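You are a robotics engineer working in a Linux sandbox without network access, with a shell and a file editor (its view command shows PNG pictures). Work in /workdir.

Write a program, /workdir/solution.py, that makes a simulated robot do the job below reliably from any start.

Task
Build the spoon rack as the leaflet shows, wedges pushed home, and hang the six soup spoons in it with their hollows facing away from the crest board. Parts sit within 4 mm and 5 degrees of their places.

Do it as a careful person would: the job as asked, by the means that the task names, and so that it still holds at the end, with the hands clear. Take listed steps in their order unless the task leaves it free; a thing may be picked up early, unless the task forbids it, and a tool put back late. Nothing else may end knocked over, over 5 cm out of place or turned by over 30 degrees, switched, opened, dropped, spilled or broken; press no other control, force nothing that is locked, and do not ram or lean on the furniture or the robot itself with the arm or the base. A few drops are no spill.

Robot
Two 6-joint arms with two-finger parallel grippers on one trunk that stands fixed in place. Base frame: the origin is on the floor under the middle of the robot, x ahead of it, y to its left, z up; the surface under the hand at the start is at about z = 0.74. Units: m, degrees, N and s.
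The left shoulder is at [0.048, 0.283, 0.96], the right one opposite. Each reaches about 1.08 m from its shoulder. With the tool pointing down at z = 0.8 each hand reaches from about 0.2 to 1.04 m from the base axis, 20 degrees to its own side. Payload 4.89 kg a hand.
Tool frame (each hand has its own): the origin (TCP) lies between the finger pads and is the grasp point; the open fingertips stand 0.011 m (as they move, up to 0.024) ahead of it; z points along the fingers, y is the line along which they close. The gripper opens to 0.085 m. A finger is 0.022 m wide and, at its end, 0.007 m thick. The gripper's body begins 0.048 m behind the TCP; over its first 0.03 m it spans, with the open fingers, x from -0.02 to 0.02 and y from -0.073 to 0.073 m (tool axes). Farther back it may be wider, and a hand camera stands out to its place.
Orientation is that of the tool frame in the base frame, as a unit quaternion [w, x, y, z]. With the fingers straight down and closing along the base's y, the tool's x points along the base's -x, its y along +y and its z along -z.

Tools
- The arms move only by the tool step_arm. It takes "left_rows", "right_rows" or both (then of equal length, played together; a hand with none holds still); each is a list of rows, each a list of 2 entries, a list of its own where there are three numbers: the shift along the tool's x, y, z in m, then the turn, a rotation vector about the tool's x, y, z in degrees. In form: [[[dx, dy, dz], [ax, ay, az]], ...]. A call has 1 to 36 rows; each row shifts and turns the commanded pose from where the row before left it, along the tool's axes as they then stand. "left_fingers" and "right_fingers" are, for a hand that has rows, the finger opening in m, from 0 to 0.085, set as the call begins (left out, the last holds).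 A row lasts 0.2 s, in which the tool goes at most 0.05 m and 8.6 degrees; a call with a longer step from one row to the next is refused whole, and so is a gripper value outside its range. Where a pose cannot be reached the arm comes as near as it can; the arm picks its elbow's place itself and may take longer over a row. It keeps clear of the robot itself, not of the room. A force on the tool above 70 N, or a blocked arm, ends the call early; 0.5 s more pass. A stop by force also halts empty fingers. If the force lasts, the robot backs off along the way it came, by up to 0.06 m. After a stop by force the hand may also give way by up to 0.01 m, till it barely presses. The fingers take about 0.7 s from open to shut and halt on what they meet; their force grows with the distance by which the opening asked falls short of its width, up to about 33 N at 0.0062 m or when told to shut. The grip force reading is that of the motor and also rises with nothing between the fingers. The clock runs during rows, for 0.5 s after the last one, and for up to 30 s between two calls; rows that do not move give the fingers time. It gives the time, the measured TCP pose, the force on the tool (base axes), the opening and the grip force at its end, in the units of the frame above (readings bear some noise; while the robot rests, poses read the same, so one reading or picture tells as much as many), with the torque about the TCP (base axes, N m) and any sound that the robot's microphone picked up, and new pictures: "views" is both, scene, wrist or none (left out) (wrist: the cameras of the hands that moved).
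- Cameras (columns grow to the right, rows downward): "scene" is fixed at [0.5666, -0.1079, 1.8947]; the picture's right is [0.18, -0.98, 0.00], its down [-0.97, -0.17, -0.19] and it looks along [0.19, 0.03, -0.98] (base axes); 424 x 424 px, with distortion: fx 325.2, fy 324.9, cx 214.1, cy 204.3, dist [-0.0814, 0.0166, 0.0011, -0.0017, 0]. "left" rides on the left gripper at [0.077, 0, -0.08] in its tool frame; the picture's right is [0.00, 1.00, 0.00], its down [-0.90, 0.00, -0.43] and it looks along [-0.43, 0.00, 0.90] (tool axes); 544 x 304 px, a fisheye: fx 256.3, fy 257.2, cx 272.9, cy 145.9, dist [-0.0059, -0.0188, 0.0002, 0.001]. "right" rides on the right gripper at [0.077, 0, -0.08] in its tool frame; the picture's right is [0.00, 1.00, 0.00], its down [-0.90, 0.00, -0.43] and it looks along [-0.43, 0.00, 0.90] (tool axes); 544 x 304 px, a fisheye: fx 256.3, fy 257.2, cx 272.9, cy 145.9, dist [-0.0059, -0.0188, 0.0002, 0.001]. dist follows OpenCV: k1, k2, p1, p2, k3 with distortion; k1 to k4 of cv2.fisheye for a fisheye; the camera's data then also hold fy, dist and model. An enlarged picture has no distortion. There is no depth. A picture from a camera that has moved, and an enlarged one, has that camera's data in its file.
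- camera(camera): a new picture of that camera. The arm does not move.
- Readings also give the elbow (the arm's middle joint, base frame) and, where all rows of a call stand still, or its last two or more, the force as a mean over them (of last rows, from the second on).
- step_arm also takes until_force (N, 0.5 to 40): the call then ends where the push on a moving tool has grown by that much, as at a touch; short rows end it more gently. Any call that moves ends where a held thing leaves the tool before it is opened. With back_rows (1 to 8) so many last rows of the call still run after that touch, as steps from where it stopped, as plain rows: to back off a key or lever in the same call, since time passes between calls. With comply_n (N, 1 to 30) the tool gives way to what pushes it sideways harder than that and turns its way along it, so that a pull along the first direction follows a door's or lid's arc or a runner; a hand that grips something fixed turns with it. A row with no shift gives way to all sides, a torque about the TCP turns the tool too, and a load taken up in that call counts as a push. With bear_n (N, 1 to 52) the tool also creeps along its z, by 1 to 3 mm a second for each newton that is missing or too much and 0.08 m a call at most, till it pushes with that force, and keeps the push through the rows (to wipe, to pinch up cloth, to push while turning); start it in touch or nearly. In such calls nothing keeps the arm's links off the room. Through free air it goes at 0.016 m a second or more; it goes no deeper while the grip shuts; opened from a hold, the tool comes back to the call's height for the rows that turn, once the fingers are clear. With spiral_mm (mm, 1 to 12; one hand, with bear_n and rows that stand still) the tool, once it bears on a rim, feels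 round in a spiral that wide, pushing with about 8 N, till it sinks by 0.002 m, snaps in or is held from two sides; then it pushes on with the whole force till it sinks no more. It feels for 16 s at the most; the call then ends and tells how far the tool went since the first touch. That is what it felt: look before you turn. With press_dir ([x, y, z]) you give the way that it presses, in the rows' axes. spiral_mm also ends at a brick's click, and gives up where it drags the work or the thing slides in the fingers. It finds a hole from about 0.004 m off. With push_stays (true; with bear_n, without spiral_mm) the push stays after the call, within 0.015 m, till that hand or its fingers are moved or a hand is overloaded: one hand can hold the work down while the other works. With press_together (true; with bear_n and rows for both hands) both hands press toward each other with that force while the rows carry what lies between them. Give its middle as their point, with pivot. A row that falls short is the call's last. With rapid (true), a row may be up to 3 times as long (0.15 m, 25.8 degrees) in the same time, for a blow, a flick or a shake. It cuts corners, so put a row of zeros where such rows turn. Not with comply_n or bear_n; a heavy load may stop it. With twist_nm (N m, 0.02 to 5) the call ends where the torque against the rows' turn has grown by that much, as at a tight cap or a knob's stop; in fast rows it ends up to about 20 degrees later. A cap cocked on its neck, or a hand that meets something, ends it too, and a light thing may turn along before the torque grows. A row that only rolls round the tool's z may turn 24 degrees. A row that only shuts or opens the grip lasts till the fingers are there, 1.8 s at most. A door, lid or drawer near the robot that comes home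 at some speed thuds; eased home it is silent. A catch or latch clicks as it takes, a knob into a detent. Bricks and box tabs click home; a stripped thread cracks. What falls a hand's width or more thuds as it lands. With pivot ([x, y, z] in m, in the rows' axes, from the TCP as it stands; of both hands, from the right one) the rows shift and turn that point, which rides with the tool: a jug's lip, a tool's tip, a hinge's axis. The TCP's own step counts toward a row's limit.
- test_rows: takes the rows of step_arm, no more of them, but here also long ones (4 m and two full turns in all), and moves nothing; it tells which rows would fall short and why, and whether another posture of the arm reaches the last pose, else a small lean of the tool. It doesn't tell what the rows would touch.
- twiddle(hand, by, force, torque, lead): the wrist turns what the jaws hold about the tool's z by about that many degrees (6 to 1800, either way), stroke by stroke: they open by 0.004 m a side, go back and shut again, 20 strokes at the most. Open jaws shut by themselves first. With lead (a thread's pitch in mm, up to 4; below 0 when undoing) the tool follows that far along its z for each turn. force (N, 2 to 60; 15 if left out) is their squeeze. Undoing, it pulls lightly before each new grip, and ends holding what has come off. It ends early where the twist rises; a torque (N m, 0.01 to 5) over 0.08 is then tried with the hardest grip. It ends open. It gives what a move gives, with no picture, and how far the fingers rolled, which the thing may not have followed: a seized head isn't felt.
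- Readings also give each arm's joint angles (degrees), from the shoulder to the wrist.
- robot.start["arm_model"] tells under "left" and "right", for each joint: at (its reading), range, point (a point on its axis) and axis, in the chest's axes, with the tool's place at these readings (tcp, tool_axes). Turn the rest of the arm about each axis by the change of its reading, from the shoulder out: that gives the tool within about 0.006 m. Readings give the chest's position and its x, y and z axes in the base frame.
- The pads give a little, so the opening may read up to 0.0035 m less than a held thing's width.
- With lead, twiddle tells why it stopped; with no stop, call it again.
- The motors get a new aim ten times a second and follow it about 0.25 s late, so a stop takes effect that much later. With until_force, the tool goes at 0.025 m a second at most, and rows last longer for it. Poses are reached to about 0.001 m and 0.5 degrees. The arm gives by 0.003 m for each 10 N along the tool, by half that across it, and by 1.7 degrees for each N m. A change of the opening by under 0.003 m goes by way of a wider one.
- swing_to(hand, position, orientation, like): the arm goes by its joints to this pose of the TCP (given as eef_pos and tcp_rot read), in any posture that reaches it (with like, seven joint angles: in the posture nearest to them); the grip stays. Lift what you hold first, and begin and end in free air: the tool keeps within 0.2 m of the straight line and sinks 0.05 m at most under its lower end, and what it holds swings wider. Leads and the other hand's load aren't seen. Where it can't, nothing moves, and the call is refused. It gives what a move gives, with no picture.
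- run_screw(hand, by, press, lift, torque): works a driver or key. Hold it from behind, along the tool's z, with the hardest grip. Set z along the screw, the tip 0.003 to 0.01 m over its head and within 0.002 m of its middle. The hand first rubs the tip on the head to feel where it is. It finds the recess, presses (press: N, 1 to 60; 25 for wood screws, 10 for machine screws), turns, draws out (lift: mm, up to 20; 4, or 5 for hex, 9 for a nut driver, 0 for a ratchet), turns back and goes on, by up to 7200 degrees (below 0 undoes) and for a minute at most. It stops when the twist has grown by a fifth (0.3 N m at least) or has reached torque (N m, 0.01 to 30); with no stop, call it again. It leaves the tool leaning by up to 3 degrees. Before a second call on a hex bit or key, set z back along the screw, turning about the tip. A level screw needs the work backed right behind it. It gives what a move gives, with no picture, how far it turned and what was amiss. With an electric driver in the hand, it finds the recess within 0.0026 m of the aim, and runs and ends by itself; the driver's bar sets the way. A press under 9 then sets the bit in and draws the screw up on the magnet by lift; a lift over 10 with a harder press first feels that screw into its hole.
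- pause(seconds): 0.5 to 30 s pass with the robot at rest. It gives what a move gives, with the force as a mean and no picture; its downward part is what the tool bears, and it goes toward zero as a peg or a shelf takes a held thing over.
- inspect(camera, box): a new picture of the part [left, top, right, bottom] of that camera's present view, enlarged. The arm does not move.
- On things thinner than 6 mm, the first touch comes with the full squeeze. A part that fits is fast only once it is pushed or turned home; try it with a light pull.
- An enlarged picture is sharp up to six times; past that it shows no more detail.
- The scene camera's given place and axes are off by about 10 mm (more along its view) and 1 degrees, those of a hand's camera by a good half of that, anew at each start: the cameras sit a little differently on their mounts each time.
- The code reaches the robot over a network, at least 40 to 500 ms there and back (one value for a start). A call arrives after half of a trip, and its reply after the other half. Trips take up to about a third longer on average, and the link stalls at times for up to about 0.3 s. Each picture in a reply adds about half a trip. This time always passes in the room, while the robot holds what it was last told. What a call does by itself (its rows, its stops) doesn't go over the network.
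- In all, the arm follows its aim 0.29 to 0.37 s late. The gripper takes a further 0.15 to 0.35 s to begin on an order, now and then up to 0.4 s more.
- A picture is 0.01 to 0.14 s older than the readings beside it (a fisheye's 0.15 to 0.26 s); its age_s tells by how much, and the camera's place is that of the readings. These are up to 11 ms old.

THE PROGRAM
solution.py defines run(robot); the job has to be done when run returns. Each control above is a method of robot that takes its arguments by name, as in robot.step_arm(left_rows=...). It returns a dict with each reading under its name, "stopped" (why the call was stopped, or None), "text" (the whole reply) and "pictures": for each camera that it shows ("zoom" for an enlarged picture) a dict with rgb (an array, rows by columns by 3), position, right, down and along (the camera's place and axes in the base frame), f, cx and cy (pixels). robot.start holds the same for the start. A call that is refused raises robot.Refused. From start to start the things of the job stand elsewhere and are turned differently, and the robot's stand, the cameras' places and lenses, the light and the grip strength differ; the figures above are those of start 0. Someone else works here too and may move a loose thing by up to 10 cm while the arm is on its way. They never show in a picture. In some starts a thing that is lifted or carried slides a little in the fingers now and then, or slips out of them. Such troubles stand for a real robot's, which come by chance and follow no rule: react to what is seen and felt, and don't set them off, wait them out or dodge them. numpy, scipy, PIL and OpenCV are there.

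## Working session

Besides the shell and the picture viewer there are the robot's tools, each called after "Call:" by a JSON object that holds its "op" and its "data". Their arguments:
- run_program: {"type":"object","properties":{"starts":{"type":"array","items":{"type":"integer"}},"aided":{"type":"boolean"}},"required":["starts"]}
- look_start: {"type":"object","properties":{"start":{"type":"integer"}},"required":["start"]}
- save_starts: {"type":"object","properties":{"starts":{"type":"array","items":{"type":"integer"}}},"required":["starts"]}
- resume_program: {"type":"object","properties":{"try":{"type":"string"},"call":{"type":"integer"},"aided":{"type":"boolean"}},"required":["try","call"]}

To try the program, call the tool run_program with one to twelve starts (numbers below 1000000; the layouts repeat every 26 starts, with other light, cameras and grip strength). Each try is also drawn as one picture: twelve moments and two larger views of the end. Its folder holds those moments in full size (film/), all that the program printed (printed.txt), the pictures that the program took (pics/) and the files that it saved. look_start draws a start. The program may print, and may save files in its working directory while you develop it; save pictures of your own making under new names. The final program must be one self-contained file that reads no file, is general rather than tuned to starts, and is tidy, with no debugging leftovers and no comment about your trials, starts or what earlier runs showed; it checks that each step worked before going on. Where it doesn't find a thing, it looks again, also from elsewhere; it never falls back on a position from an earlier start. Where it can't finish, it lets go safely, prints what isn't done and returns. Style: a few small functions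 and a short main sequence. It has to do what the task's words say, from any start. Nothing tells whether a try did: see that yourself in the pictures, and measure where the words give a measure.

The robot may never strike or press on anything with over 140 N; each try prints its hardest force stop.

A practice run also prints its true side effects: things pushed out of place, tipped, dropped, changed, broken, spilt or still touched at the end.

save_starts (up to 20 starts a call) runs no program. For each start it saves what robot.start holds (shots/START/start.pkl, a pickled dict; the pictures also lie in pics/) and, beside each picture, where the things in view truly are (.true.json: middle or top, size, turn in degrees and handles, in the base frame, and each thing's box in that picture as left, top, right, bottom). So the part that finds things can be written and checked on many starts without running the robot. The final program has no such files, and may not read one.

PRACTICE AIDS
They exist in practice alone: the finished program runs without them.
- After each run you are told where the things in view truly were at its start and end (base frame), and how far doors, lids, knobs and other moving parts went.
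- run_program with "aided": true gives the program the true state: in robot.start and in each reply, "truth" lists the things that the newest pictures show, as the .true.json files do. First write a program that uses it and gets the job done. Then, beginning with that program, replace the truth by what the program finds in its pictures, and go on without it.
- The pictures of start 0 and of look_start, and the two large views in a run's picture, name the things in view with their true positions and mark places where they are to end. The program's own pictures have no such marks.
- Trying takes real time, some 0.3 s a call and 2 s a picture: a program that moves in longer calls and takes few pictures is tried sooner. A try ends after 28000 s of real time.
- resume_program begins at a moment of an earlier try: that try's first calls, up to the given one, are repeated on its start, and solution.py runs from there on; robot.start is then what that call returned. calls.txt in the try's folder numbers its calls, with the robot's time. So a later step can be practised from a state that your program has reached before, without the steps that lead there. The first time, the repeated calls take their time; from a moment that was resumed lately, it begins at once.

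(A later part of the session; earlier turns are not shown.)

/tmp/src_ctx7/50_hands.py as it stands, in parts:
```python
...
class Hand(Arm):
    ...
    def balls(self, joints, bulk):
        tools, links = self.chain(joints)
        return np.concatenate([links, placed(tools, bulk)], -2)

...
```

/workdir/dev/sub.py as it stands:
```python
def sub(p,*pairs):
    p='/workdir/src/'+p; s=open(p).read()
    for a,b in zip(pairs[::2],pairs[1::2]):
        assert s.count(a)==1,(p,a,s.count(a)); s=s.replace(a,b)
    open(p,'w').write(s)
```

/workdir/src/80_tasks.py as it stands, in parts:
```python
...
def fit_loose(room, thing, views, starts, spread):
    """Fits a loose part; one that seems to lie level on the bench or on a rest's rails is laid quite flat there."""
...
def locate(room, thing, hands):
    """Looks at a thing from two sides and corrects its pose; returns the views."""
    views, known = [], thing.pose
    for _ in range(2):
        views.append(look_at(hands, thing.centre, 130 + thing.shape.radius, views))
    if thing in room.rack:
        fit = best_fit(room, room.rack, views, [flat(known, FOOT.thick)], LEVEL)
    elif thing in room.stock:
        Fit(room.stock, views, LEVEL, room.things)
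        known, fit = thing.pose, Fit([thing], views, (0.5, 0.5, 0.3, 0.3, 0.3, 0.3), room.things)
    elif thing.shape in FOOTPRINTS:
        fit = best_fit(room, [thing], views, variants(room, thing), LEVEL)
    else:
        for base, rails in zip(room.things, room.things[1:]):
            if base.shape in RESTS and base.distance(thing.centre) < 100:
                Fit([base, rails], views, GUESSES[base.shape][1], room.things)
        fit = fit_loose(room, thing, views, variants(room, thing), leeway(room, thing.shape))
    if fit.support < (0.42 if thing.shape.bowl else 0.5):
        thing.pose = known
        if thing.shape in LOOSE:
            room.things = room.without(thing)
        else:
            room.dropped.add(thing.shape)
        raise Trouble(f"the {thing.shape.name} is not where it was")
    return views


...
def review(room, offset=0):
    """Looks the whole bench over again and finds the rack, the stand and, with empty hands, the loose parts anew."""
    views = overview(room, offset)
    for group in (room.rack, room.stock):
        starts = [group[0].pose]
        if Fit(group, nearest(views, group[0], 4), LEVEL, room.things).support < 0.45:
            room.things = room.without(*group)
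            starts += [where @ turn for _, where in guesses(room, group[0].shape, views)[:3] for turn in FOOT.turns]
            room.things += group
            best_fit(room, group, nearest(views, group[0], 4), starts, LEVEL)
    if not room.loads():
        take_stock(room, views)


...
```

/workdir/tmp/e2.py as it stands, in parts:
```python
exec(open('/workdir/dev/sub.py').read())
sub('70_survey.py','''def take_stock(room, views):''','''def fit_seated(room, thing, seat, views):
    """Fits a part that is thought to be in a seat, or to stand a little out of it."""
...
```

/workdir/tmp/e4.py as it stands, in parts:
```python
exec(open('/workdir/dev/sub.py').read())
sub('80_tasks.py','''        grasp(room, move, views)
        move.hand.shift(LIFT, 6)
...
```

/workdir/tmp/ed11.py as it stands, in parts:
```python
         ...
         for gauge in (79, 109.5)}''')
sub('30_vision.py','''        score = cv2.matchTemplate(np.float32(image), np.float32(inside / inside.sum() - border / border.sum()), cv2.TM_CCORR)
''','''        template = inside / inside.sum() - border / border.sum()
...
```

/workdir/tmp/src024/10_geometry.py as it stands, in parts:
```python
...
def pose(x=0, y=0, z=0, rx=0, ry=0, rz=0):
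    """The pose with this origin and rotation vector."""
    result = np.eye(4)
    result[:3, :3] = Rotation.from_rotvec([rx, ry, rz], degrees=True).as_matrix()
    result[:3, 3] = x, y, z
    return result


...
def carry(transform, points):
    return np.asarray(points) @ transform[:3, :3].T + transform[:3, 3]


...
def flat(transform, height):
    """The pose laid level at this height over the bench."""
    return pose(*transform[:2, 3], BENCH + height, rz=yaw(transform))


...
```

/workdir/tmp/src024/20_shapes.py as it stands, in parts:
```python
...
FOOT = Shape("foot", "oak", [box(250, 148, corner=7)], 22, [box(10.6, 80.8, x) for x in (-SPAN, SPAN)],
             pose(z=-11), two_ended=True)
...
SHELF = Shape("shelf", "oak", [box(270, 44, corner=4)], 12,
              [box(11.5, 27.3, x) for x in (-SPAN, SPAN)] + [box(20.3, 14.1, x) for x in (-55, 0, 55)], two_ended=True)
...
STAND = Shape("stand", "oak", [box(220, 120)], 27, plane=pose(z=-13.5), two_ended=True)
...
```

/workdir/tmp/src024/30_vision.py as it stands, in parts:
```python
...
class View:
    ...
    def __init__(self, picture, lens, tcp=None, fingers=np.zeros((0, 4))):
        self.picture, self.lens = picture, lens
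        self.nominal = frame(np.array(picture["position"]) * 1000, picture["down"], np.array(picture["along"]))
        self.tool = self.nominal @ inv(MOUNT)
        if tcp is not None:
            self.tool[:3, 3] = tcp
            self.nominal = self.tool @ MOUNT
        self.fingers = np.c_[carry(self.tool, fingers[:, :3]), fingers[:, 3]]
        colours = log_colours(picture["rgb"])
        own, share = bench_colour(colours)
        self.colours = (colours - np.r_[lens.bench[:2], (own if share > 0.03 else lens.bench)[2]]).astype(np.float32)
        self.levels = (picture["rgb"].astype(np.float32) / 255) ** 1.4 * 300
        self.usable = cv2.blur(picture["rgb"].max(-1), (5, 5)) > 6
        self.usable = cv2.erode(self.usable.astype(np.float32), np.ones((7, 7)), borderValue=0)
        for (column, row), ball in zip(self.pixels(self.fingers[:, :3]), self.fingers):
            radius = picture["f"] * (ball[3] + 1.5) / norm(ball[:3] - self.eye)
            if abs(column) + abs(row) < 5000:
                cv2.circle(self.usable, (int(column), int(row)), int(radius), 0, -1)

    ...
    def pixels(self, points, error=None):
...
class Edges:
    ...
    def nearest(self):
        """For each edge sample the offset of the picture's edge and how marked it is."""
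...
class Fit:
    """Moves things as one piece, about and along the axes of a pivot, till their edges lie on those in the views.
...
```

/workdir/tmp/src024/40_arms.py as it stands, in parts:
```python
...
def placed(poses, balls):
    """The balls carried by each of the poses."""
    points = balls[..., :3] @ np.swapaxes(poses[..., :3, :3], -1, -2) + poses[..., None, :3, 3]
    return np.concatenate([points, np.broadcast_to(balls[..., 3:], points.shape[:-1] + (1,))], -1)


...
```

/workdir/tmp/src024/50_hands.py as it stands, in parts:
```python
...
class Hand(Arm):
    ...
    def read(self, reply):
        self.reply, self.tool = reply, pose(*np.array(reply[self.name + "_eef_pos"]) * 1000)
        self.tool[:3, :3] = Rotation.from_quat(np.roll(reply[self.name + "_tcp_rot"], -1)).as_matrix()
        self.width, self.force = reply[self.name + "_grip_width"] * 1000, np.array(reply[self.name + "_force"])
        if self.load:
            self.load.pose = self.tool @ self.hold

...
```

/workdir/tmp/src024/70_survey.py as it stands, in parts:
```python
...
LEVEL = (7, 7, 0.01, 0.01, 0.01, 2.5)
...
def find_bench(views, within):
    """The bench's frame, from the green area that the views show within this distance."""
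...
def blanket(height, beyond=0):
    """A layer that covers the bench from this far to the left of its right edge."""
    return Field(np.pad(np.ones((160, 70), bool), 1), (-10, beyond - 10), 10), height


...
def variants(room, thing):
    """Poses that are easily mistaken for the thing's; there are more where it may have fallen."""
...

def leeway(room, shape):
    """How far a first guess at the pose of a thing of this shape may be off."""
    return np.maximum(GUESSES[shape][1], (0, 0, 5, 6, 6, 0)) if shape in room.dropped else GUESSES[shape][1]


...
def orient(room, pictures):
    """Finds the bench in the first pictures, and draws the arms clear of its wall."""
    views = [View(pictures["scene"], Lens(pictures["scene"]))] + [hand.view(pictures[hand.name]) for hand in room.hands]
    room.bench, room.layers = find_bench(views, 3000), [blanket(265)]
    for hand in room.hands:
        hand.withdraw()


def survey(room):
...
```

View /workdir/tmp/a.png

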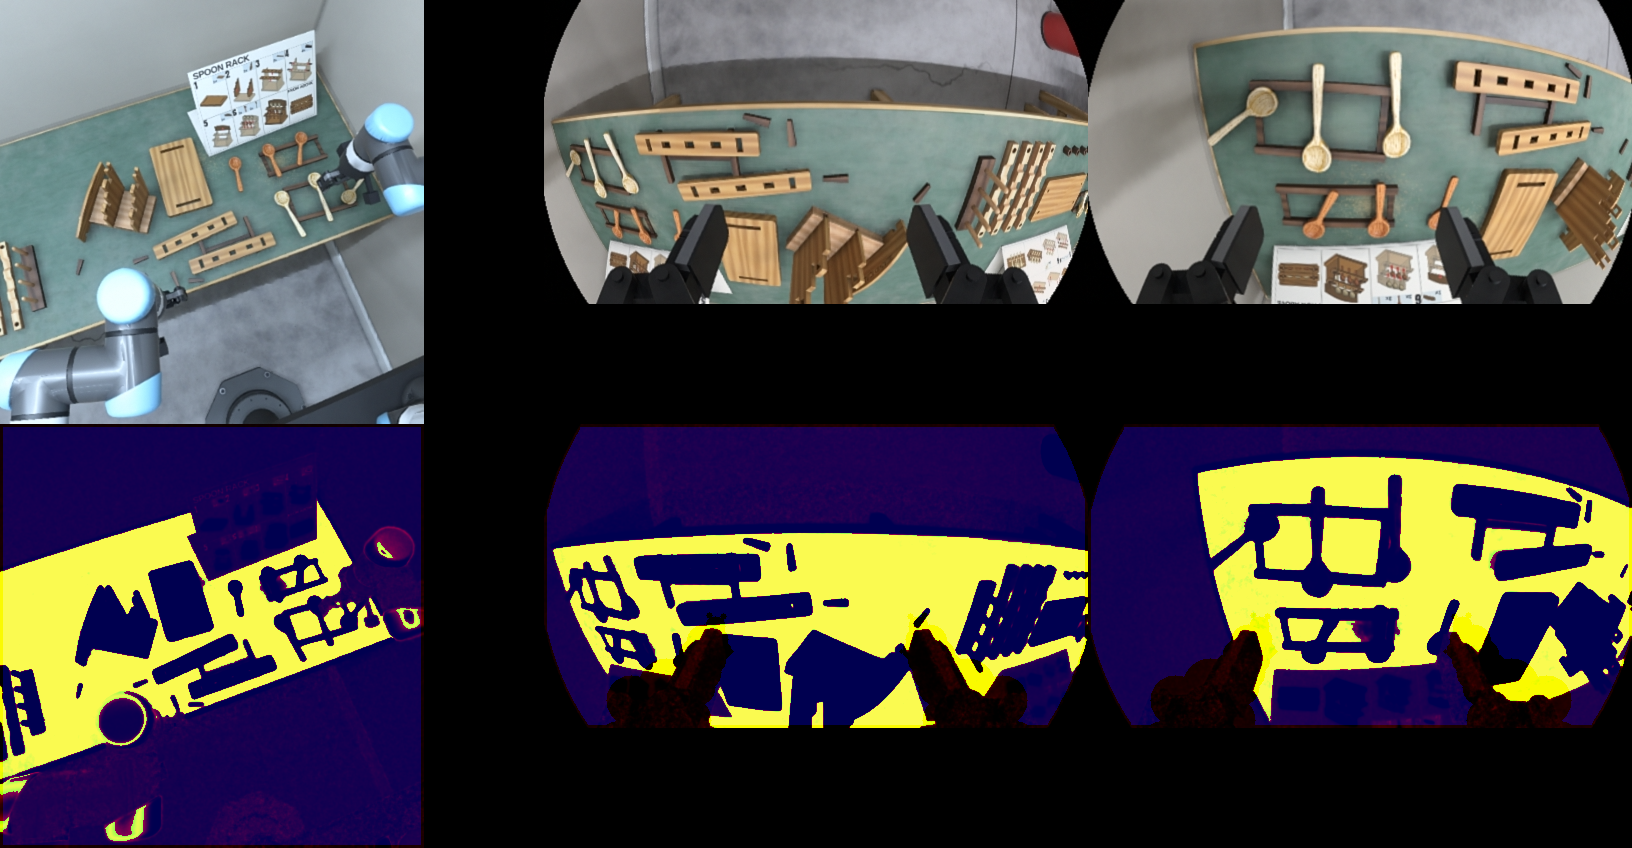

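```bash
cd /workdir; export OMP_NUM_THREADS=1 OPENBLAS_NUM_THREADS=1; cat > tmp/e5.py <<'E'
exec(open('/workdir/dev/sub.py').read())
sub('30_vision.py','''        self.fingers = np.c_[carry(self.tool, fingers[:, :3]), fingers[:, 3]]
''','','''        for (column, row), ball in zip(self.pixels(self.fingers[:, :3]), self.fingers):
            radius = picture["f"] * (ball[3] + 1.5) / norm(ball[:3] - self.eye)
''','''        self.blank(placed(self.tool, fingers))

    def blank(self, balls):
        """Leaves out what these balls cover."""
        for (column, row), ball in zip(self.pixels(balls[:, :3]), balls):
            radius = self.picture["f"] * (ball[3] + 1.5) / norm(ball[:3] - self.eye)
''')
sub('70_survey.py','''    room.bench, room.layers = find_bench(views, 3000), [blanket(265)]
''','''    for hand in room.hands:
        views[0].blank(hand.idle + (0, 0, 0, 40))
    room.bench, room.layers = find_bench(views, 3000), [blanket(265)]
''','''def leeway(room, shape):''','''def slid(thing):
    """Poses to which a long board may have been shifted with most of its edges still in line."""
    return [thing.pose @ pose(x) for x in range(-96, 97, 12) if x and thing.shape in (FOOT, SHELF, STAND)]


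def leeway(room, shape):''')
sub('80_tasks.py','''[flat(known, FOOT.thick)], LEVEL)''','''[flat(known, FOOT.thick)] + slid(thing), LEVEL)''',
'''fit_loose(room, thing, views, variants(room, thing), leeway''','''fit_loose(room, thing, views, variants(room, thing) + slid(thing), leeway''',
'''        starts = [group[0].pose]
        if Fit(group, nearest(views, group[0], 4), LEVEL, room.things).support < 0.45:
''','''        starts = [group[0].pose] + slid(group[0])
        if Fit(group, nearest(views, group[0], 4), LEVEL, room.things).support < 0.75:
''')
E
python tmp/e5.py; grep -A60 "== fill 14" runs/024_start153/log.txt | grep -v "^     [lr] #.*n[0-9]*   at" | cut -c1-200 | awk '/== review/{s=1} /== fill/{s=0} !s' | head -90
```

```text
== fill 14 a short spoon #476 cpu122
 - locate short cherry spoon [ 756.7 -555.4  750.3] #476 cpu123
   fit spoon rest+ [135, 136] sup 0.63 seen 597 [-0.2 -0.6  0.   0.  -0.  -0.3]  
   fit short cherry spoon [135, 136] sup 0.36 seen 260 [-1.5  1.2 -4.8  2.8  3.3  0.3] TRUE-belief [-24.9 -45.3   0.5] yaw 0.3 tilt 0/5 roll 5 afloat -1.3
   fit short cherry spoon [135, 136] sup 0.36 seen 260 [-1.5  1.2 -4.3  4.2  2.8  0.3] TRUE-belief [-24.9 -45.4   0.1] yaw 0.4 tilt 0/4 roll 4 afloat -0.9
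   fit short cherry spoon [135, 136] sup 0.33 seen 260 [ -1.6  -0.5  -4.8 -15.9   2.9  -0.4] TRUE-belief [-25.  -45.3   0.5] yaw 0.4 tilt 0/6 roll 6 afloat -1.5
   fit short cherry spoon [135, 136] sup 0.36 seen 262 [-1.3  3.1 -4.2 24.7  4.   1.5] TRUE-belief [-24.7 -45.2   0.8] yaw -0.1 tilt 0/3 roll 3 afloat -2.4
   fit short cherry spoon [135, 136] sup 0.27 seen 259 [ -1.5  -2.5  -5.1 -20.9   2.   -1.5] TRUE-belief [-24.9 -44.8   1.2] yaw 1.0 tilt 0/23 roll 23 afloat -4.9
   fit short cherry spoon [135, 136] sup 0.25 seen 260 [-1.5  3.3 -1.2 29.8  1.8  0.8] TRUE-belief [-25.1 -45.   -1. ] yaw 0.9 tilt 0/14 roll -14 afloat -1.9
   fit short cherry spoon [135, 136] sup 0.33 seen 263 [ 0.1  0.1  0.  -0.   0.  -0. ] TRUE-belief [-25.  -45.3  -0. ] yaw 0.3 tilt 0/0 roll 0 afloat 0.0
!! TROUBLE the short cherry spoon is not where it was
== fill 14 a short spoon #504 cpu139
 - locate short cherry spoon [ 733.9 -600.1  750.1] #504 cpu140
   fit short cherry spoon [149, 150] sup 0.65 seen 256 [ 0.4  0.5 -3.9 -3.8 -1.3 -0.6] TRUE-belief [-0.5 -1.  -0.2] yaw 0.5 tilt 0/2 roll 2 afloat -0.5
   fit short cherry spoon [149, 150] sup 0.68 seen 256 [ 0.4  0.9 -4.   1.3 -1.2 -0.6] TRUE-belief [-0.5 -1.  -0.1] yaw 0.5 tilt 0/1 roll 1 afloat -0.4
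   fit short cherry spoon [149, 150] sup 0.56 seen 254 [  0.2  -0.6  -4.5 -15.2  -1.5  -0.4] TRUE-belief [-0.7 -0.8  0.3] yaw 0.7 tilt 0/7 roll 7 afloat -1.8
   fit short cherry spoon [149, 150] sup 0.60 seen 255 [ 0.4  2.6 -3.2 11.6 -1.  -0.7] TRUE-belief [-0.5 -0.7 -0.1] yaw 0.3 tilt 0/10 roll -10 afloat -1.8
   fit short cherry spoon [149, 150] sup 0.61 seen 249 [  0.2  -2.3  -4.2 -26.5  -2.1  -0.2] TRUE-belief [-0.7 -0.6  0.5] yaw 1.1 tilt 0/17 roll 17 afloat -3.9
   fit short cherry spoon [149, 150] sup 0.58 seen 254 [ 0.6  3.3 -1.4 26.9 -0.4 -0.8] TRUE-belief [-0.3 -0.5 -0.8] yaw 0.4 tilt 0/17 roll -17 afloat -1.9
   fit short cherry spoon [149, 150] sup 0.66 seen 256 [ 0.  -0.  -0.  -0.   0.   0.1] TRUE-belief [-0.5 -0.9  0. ] yaw 0.4 tilt 0/0 roll 0 afloat -0.0
 - grasp short cherry spoon right w15 at[82  0  3] lean45 tw45 bank0 cam[1. 0.] cost 10.5 to [821.8 151.  150.8] #508 cpu142
     r #509 t1364 n12 open 57.2  at [ 659.2 -571.6  794.2] err [0.8 1.6 0.2] 0.2 F [ 1.   0.9 -0.5] w57.4   
   fit short cherry spoon [151] sup 0.70 seen 94 [ 0.2  0.5 -0.5 -0.1 -0.2  0.1] TRUE-belief [-0.3 -0.4  0.5] yaw 0.3 tilt 0/0 roll -0 afloat -0.6
   fit short cherry spoon [149, 150, 151] sup 0.67 seen 349 [ 0.   0.1 -0.2 -0.2 -0.2  0. ] TRUE-belief [-0.5 -0.9  0.2] yaw 0.4 tilt 0/0 roll -0 afloat -0.4
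   fit short cherry spoon [149, 150, 151] sup 0.66 seen 350 [-0.   0.1 -0.   0.   0.  -0. ] TRUE-belief [-0.5 -0.9  0. ] yaw 0.4 tilt 0/0 roll -0 afloat -0.0
     r #511 t1368 n7  {'until_force': 5} at [ 671.  -587.   774.9] err [ 0.1 -0.1 -1.1] 0.5 F [-0.2  0.5 -0.3] w57.4   
     r #512 t1369 n1  {'until_force': 5} at [ 671.5 -585.4  776. ] err [ 0.4  1.  -0.5] 0.4 F [ 1.1 -0.4 -0.4] w57.4   
     r #513 t1370 n1  {'until_force': 5} at [ 671.5 -586.6  776. ] err [ 0.5  0.3 -0.2] 0.2 F [-0.5  0.  -0.5] w57.4   
     r #514 t1372 n5  {'until_force': 5} at [ 677.8 -593.7  765.3] err [-0.1  0.2 -1. ] 0.3 F [-0.4 -0.5  0.4] w57.4   
     r #515 t1375 n1 open 0.0  at [ 677.4 -593.7  766.3] err [0. 0. 0.] 0.0 F [-0.5 -0.9 -0.4] w0.2 stopped in row 1 (right hand): the held thing left the tool; the comma  
     r #516 t1376 n1 open 57.2  at [ 677.5 -593.8  766.5] err [ 0.1 -0.1  0.2] 0.0 F [ 0.2 -0.8 -0.2] w57.2   
!! TROUBLE the fingers did not get hold of the short cherry spoon
== fill 14 a short spoon #555 cpu159
 - locate short cherry spoon [ 748.  -618.   750.9] #555 cpu161
   fit short cherry spoon [169, 170] sup 0.59 seen 243 [-2.   1.  -4.3 -6.6  3.9  0.9] TRUE-belief [-0.4 -0.2 -0.6] yaw 0.4 tilt 0/1 roll -1 afloat 0.2
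   fit short cherry spoon [169, 170] sup 0.58 seen 243 [-2.1  1.4 -4.1 -1.9  3.9  1.1] TRUE-belief [-0.4 -0.2 -0.7] yaw 0.3 tilt 0/2 roll -2 afloat 0.1
   fit short cherry spoon [169, 170] sup 0.57 seen 246 [ -2.4  -0.4  -5.6 -17.8   2.3  -0.3] TRUE-belief [-0.6  0.2  0.5] yaw 1.1 tilt 0/4 roll 4 afloat -2.1
   fit short cherry spoon [169, 170] sup 0.57 seen 243 [-2.2  2.8 -3.2 19.7  3.6  1.8] TRUE-belief [-0.5 -0.1 -0.7] yaw 0.4 tilt 0/2 roll -2 afloat 0.2
   fit short cherry spoon [169, 170] sup 0.40 seen 245 [ -1.9  -2.2  -4.6 -10.    4.3  -2.8] TRUE-belief [-0.1  0.   0. ] yaw 0.8 tilt 0/34 roll 34 afloat -3.4
   fit short cherry spoon [169, 170] sup 0.42 seen 242 [-2.6 -0.5  0.8 33.5  0.1 -0.9] TRUE-belief [-1.5 -1.2 -5.7] yaw 2.2 tilt 0/11 roll -10 afloat 1.2
   fit short cherry spoon [169, 170] sup 0.59 seen 243 [ 0.1 -0.3  0.  -0.   0.  -0.2] TRUE-belief [-0.5  0.1 -0. ] yaw 0.5 tilt 0/0 roll 0 afloat 0.0
 - grasp short cherry spoon right w15 at[82  0  3] lean45 tw57 bank0 cam[-1.  0.] cost 13.0 to [821.8 151.  150.8] #559 cpu163
     r #560 t1502 n8 open 76.5  at [ 689.2 -571.8  793.5] err [-0.8  0.7 -0.5] 0.2 F [0.5 0.7 0.1] w77.2   
   fit short cherry spoon [171] sup 0.62 seen 134 [ 0.1 -0.2 -0.1  0.1 -0.2 -0.1] TRUE-belief [-0.5 -0.1  0.1] yaw 0.6 tilt 0/0 roll 0 afloat -0.3
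   fit short cherry spoon [169, 170, 171] sup 0.58 seen 378 [ 0.1 -0.3  0.2  0.1 -0.3 -0.2] TRUE-belief [-0.5 -0.1 -0.2] yaw 0.7 tilt 0/0 roll 0 afloat -0.1
   fit short cherry spoon [169, 170, 171] sup 0.60 seen 378 [-0.1 -0.1  0.   0.   0.   0.1] TRUE-belief [-0.4 -0.1 -0. ] yaw 0.7 tilt 0/0 roll 0 afloat 0.0
     r #562 t1507 n7  {'until_force': 5} at [ 697.  -590.3  775.3] err [ 0.5 -0.5 -0.5] 0.2 F [0.9 0.1 0.4] w77.2   
     r #563 t1508 n1  {'until_force': 5} at [ 695.5 -589.9  776.5] err [-0.4 -0.7  0.5] 0.4 F [-0.5  0.1 -0.7] w77.2   
     r #564 t1509 n1  {'until_force': 5} at [ 695.3 -589.6  775.4] err [-1.  -0.7 -0.1] 0.3 F [0. 0. 1.] w77.2   
     r #565 t1511 n5  {'until_force': 5} at [ 698.  -598.   765.3] err [-1.6  0.3 -0.3] 0.2 F [-0.5  0.   0. ] w77.2   
     r #566 t1512 n1  {'until_force': 5} at [ 700.8 -599.   765.6] err [-0.2  0.  -0.4] 0.3 F [ 0.6  0.7 -0.1] w77.2   
     r #567 t1513 n1  {'until_force': 5} at [ 699.8 -599.5  765.6] err [-0.2 -0.6 -0.5] 0.3 F [-0.2  0.4 -0.1] w77.2   
     r #568 t1515 n1 open 0.0  at [ 699.9 -599.1  766.1] err [-0.1 -0.2  0. ] 0.3 F [0.4 1.1 1.7] w0.0   
     r #569 t1517 n1 open 76.5  at [ 699.6 -599.   765.9] err [-0.4 -0.1 -0.2] 0.3 F [ 0.3  0.3 -0.8] w77.0   
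!! TROUBLE the fingers did not get hold of the short cherry spoon
== fill 14 a short spoon #596 cpu177
 - locate short cherry spoon [ 763.6 -623.2  752.1] #596 cpu179
   fit short cherry spoon [184, 185] sup 0.60 seen 251 [ 0.1  0.1 -3.9 -4.5 -4.2 -0.8] TRUE-belief [-0.5 -1.7 -1.4] yaw 1.5 tilt 7/10 roll 10 afloat -0.9
   fit short cherry spoon [184, 185] sup 0.58 seen 251 [ 0.1  0.9 -3.3  9.2 -4.4 -1.4] TRUE-belief [-0.4 -1.9 -1.8] yaw 1.6 tilt 7/10 roll 9 afloat -0.7
   fit short cherry spoon [184, 185] sup 0.57 seen 252 [  0.1  -0.3  -4.9 -12.3  -3.1  -0.3] TRUE-belief [-0.4 -1.2 -0.4] yaw 0.9 tilt 7/10 roll 10 afloat -1.1
   fit short cherry spoon [184, 185] sup 0.56 seen 250 [ 0.   2.3 -2.9 29.5 -3.8 -2.1] TRUE-belief [-0.5 -1.7 -1.5] yaw 1.5 tilt 7/8 roll 8 afloat -0.5
   fit short cherry spoon [184, 185] sup 0.49 seen 250 [  0.4  -2.2  -5.7 -19.9  -1.3   0.1] TRUE-belief [-0.1 -0.5  0.6] yaw 0.5 tilt 7/24 roll 24 afloat -2.8
   fit short cherry spoon [184, 185] sup 0.44 seen 243 [-0.8  3.9 -0.1 12.4 -0.5 -2.5] TRUE-belief [-1.1  0.  -2.4] yaw 1.4 tilt 7/32 roll -32 afloat -1.2
   fit short cherry spoon [184, 185] sup 0.54 seen 254 [ 0.2 -1.7  0.  -0.   0.   1. ] TRUE-belief [-0.7  0.   1. ] yaw 0.5 tilt 7/0 roll 0 afloat 0.0
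 - rake  #600 cpu181
     r #601 t1608 n1 open 0.0  at [ 725.8 -561.8  818.1] err [0.1 0.2 0.4] 0.1 F [0.4 0.3 0.5] w0.0   
     r #603 t1612 n4  {'until_force': 5} at [ 717.9 -606.5  783. ] err [-0.2  0.2  0.5] 0.3 F [ 0.   0.8 -0.1] w0.0   
     r #604 t1616 n16  {'until_force': 2} at [ 717.2 -606.7  771.4] err [-0.9 -0.  -0.1] 0.2 F [0.7 0.2 0.4] w0.0 stopped in row 13 (right hand): the force on the tool changed by as mu  
     r #605 t1620 n14  {'bear_n': 5, 'press_dir': [-0.8285728096049705, 0.001977809721925638, 0.5598778326135347]} at [ 717.  -588.1  765.2] err [-1.1  0.6 -6.3] 0.2 F [0.2 0.1 0.2] w0.0   
!! TROUBLE no grip brings the short cherry spoon nearer to its place
!! SKIPPED a short spoon
```

Call:
{"op": "save_starts", "data": {"starts": [5200,5201,5202,5203,5204,5205,5206,5207,5208,5209,5210,5211,5212,5213,5214,5215,5216,5217,5218,5219]}}

```text
shots/5200: start.pkl, pics/000_scene.true.json, pics/000_right.true.json, pics/000_left.true.json
shots/5201: start.pkl, pics/000_scene.true.json, pics/000_right.true.json, pics/000_left.true.json
shots/5202: start.pkl, pics/000_scene.true.json, pics/000_right.true.json, pics/000_left.true.json
shots/5203: start.pkl, pics/000_scene.true.json, pics/000_right.true.json, pics/000_left.true.json
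shots/5204: start.pkl, pics/000_scene.true.json, pics/000_right.true.json, pics/000_left.true.json
shots/5205: start.pkl, pics/000_scene.true.json, pics/000_right.true.json, pics/000_left.true.json
shots/5206: start.pkl, pics/000_scene.true.json, pics/000_right.true.json, pics/000_left.true.json
shots/5207: start.pkl, pics/000_scene.true.json, pics/000_right.true.json, pics/000_left.true.json
shots/5208: start.pkl, pics/000_scene.true.json, pics/000_right.true.json, pics/000_left.true.json
shots/5209: start.pkl, pics/000_scene.true.json, pics/000_right.true.json, pics/000_left.true.json
shots/5210: start.pkl, pics/000_scene.true.json, pics/000_right.true.json, pics/000_left.true.json
shots/5211: start.pkl, pics/000_scene.true.json, pics/000_right.true.json, pics/000_left.true.json
shots/5212: start.pkl, pics/000_scene.true.json, pics/000_right.true.json, pics/000_left.true.json
shots/5213: start.pkl, pics/000_scene.true.json, pics/000_right.true.json, pics/000_left.true.json
shots/5214: start.pkl, pics/000_scene.true.json, pics/000_right.true.json, pics/000_left.true.json
shots/5215: start.pkl, pics/000_scene.true.json, pics/000_right.true.json, pics/000_left.true.json
shots/5216: start.pkl, pics/000_scene.true.json, pics/000_right.true.json, pics/000_left.true.json
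shots/5217: start.pkl, pics/000_scene.true.json, pics/000_right.true.json, pics/000_left.true.json
shots/5218: start.pkl, pics/000_scene.true.json, pics/000_right.true.json, pics/000_left.true.json
shots/5219: start.pkl, pics/000_scene.true.json, pics/000_right.true.json, pics/000_left.true.json
```

Call:
{"op": "save_starts", "data": {"starts": [5220,5221,5222,5223,5224,5225,5226,5227,5228,5229,5230,5231,5232,5233,5234,5235,5236,5237,5238,5239]}}

```text
shots/5220: start.pkl, pics/000_scene.true.json, pics/000_right.true.json, pics/000_left.true.json
shots/5221: start.pkl, pics/000_scene.true.json, pics/000_right.true.json, pics/000_left.true.json
shots/5222: start.pkl, pics/000_scene.true.json, pics/000_right.true.json, pics/000_left.true.json
shots/5223: start.pkl, pics/000_scene.true.json, pics/000_right.true.json, pics/000_left.true.json
shots/5224: start.pkl, pics/000_scene.true.json, pics/000_right.true.json, pics/000_left.true.json
shots/5225: start.pkl, pics/000_scene.true.json, pics/000_right.true.json, pics/000_left.true.json
shots/5226: start.pkl, pics/000_scene.true.json, pics/000_right.true.json, pics/000_left.true.json
shots/5227: start.pkl, pics/000_scene.true.json, pics/000_right.true.json, pics/000_left.true.json
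shots/5228: start.pkl, pics/000_scene.true.json, pics/000_right.true.json, pics/000_left.true.json
shots/5229: start.pkl, pics/000_scene.true.json, pics/000_right.true.json, pics/000_left.true.json
shots/5230: start.pkl, pics/000_scene.true.json, pics/000_right.true.json, pics/000_left.true.json
shots/5231: start.pkl, pics/000_scene.true.json, pics/000_right.true.json, pics/000_left.true.json
shots/5232: start.pkl, pics/000_scene.true.json, pics/000_right.true.json, pics/000_left.true.json
shots/5233: start.pkl, pics/000_scene.true.json, pics/000_right.true.json, pics/000_left.true.json
shots/5234: start.pkl, pics/000_scene.true.json, pics/000_right.true.json, pics/000_left.true.json
shots/5235: start.pkl, pics/000_scene.true.json, pics/000_right.true.json, pics/000_left.true.json
shots/5236: start.pkl, pics/000_scene.true.json, pics/000_right.true.json, pics/000_left.true.json
shots/5237: start.pkl, pics/000_scene.true.json, pics/000_right.true.json, pics/000_left.true.json
shots/5238: start.pkl, pics/000_scene.true.json, pics/000_right.true.json, pics/000_left.true.json
shots/5239: start.pkl, pics/000_scene.true.json, pics/000_right.true.json, pics/000_left.true.json
```

Call:
{"op": "save_starts", "data": {"starts": [5240,5241,5242,5243,5244,5245,5246,5247,5248,5249,5250,5251,5252,5253,5254,5255,5256,5257,5265,5268]}}

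```text
shots/5240: start.pkl, pics/000_scene.true.json, pics/000_right.true.json, pics/000_left.true.json
shots/5241: start.pkl, pics/000_scene.true.json, pics/000_right.true.json, pics/000_left.true.json
shots/5242: start.pkl, pics/000_scene.true.json, pics/000_right.true.json, pics/000_left.true.json
shots/5243: start.pkl, pics/000_scene.true.json, pics/000_right.true.json, pics/000_left.true.json
shots/5244: start.pkl, pics/000_scene.true.json, pics/000_right.true.json, pics/000_left.true.json
shots/5245: start.pkl, pics/000_scene.true.json, pics/000_right.true.json, pics/000_left.true.json
shots/5246: start.pkl, pics/000_scene.true.json, pics/000_right.true.json, pics/000_left.true.json
shots/5247: start.pkl, pics/000_scene.true.json, pics/000_right.true.json, pics/000_left.true.json
shots/5248: start.pkl, pics/000_scene.true.json, pics/000_right.true.json, pics/000_left.true.json
shots/5249: start.pkl, pics/000_scene.true.json, pics/000_right.true.json, pics/000_left.true.json
shots/5250: start.pkl, pics/000_scene.true.json, pics/000_right.true.json, pics/000_left.true.json
shots/5251: start.pkl, pics/000_scene.true.json, pics/000_right.true.json, pics/000_left.true.json
shots/5252: start.pkl, pics/000_scene.true.json, pics/000_right.true.json, pics/000_left.true.json
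shots/5253: start.pkl, pics/000_scene.true.json, pics/000_right.true.json, pics/000_left.true.json
shots/5254: start.pkl, pics/000_scene.true.json, pics/000_right.true.json, pics/000_left.true.json
shots/5255: start.pkl, pics/000_scene.true.json, pics/000_right.true.json, pics/000_left.true.json
shots/5256: start.pkl, pics/000_scene.true.json, pics/000_right.true.json, pics/000_left.true.json
shots/5257: start.pkl, pics/000_scene.true.json, pics/000_right.true.json, pics/000_left.true.json
shots/5265: start.pkl, pics/000_scene.true.json, pics/000_right.true.json, pics/000_left.true.json
shots/5268: start.pkl, pics/000_scene.true.json, pics/000_right.true.json, pics/000_left.true.json
```

```bash
cd /workdir && ls && wc -l src/*.py
```

```text
dev
pics
runs
shots
solution.py
src
start0
tmp
   112 src/10_geometry.py
   176 src/20_shapes.py
   258 src/30_vision.py
    87 src/40_arms.py
   266 src/50_hands.py
    32 src/55_views.py
   361 src/60_plans.py
   253 src/70_survey.py
   439 src/80_tasks.py
    13 src/90_main.py
  1997 total
```

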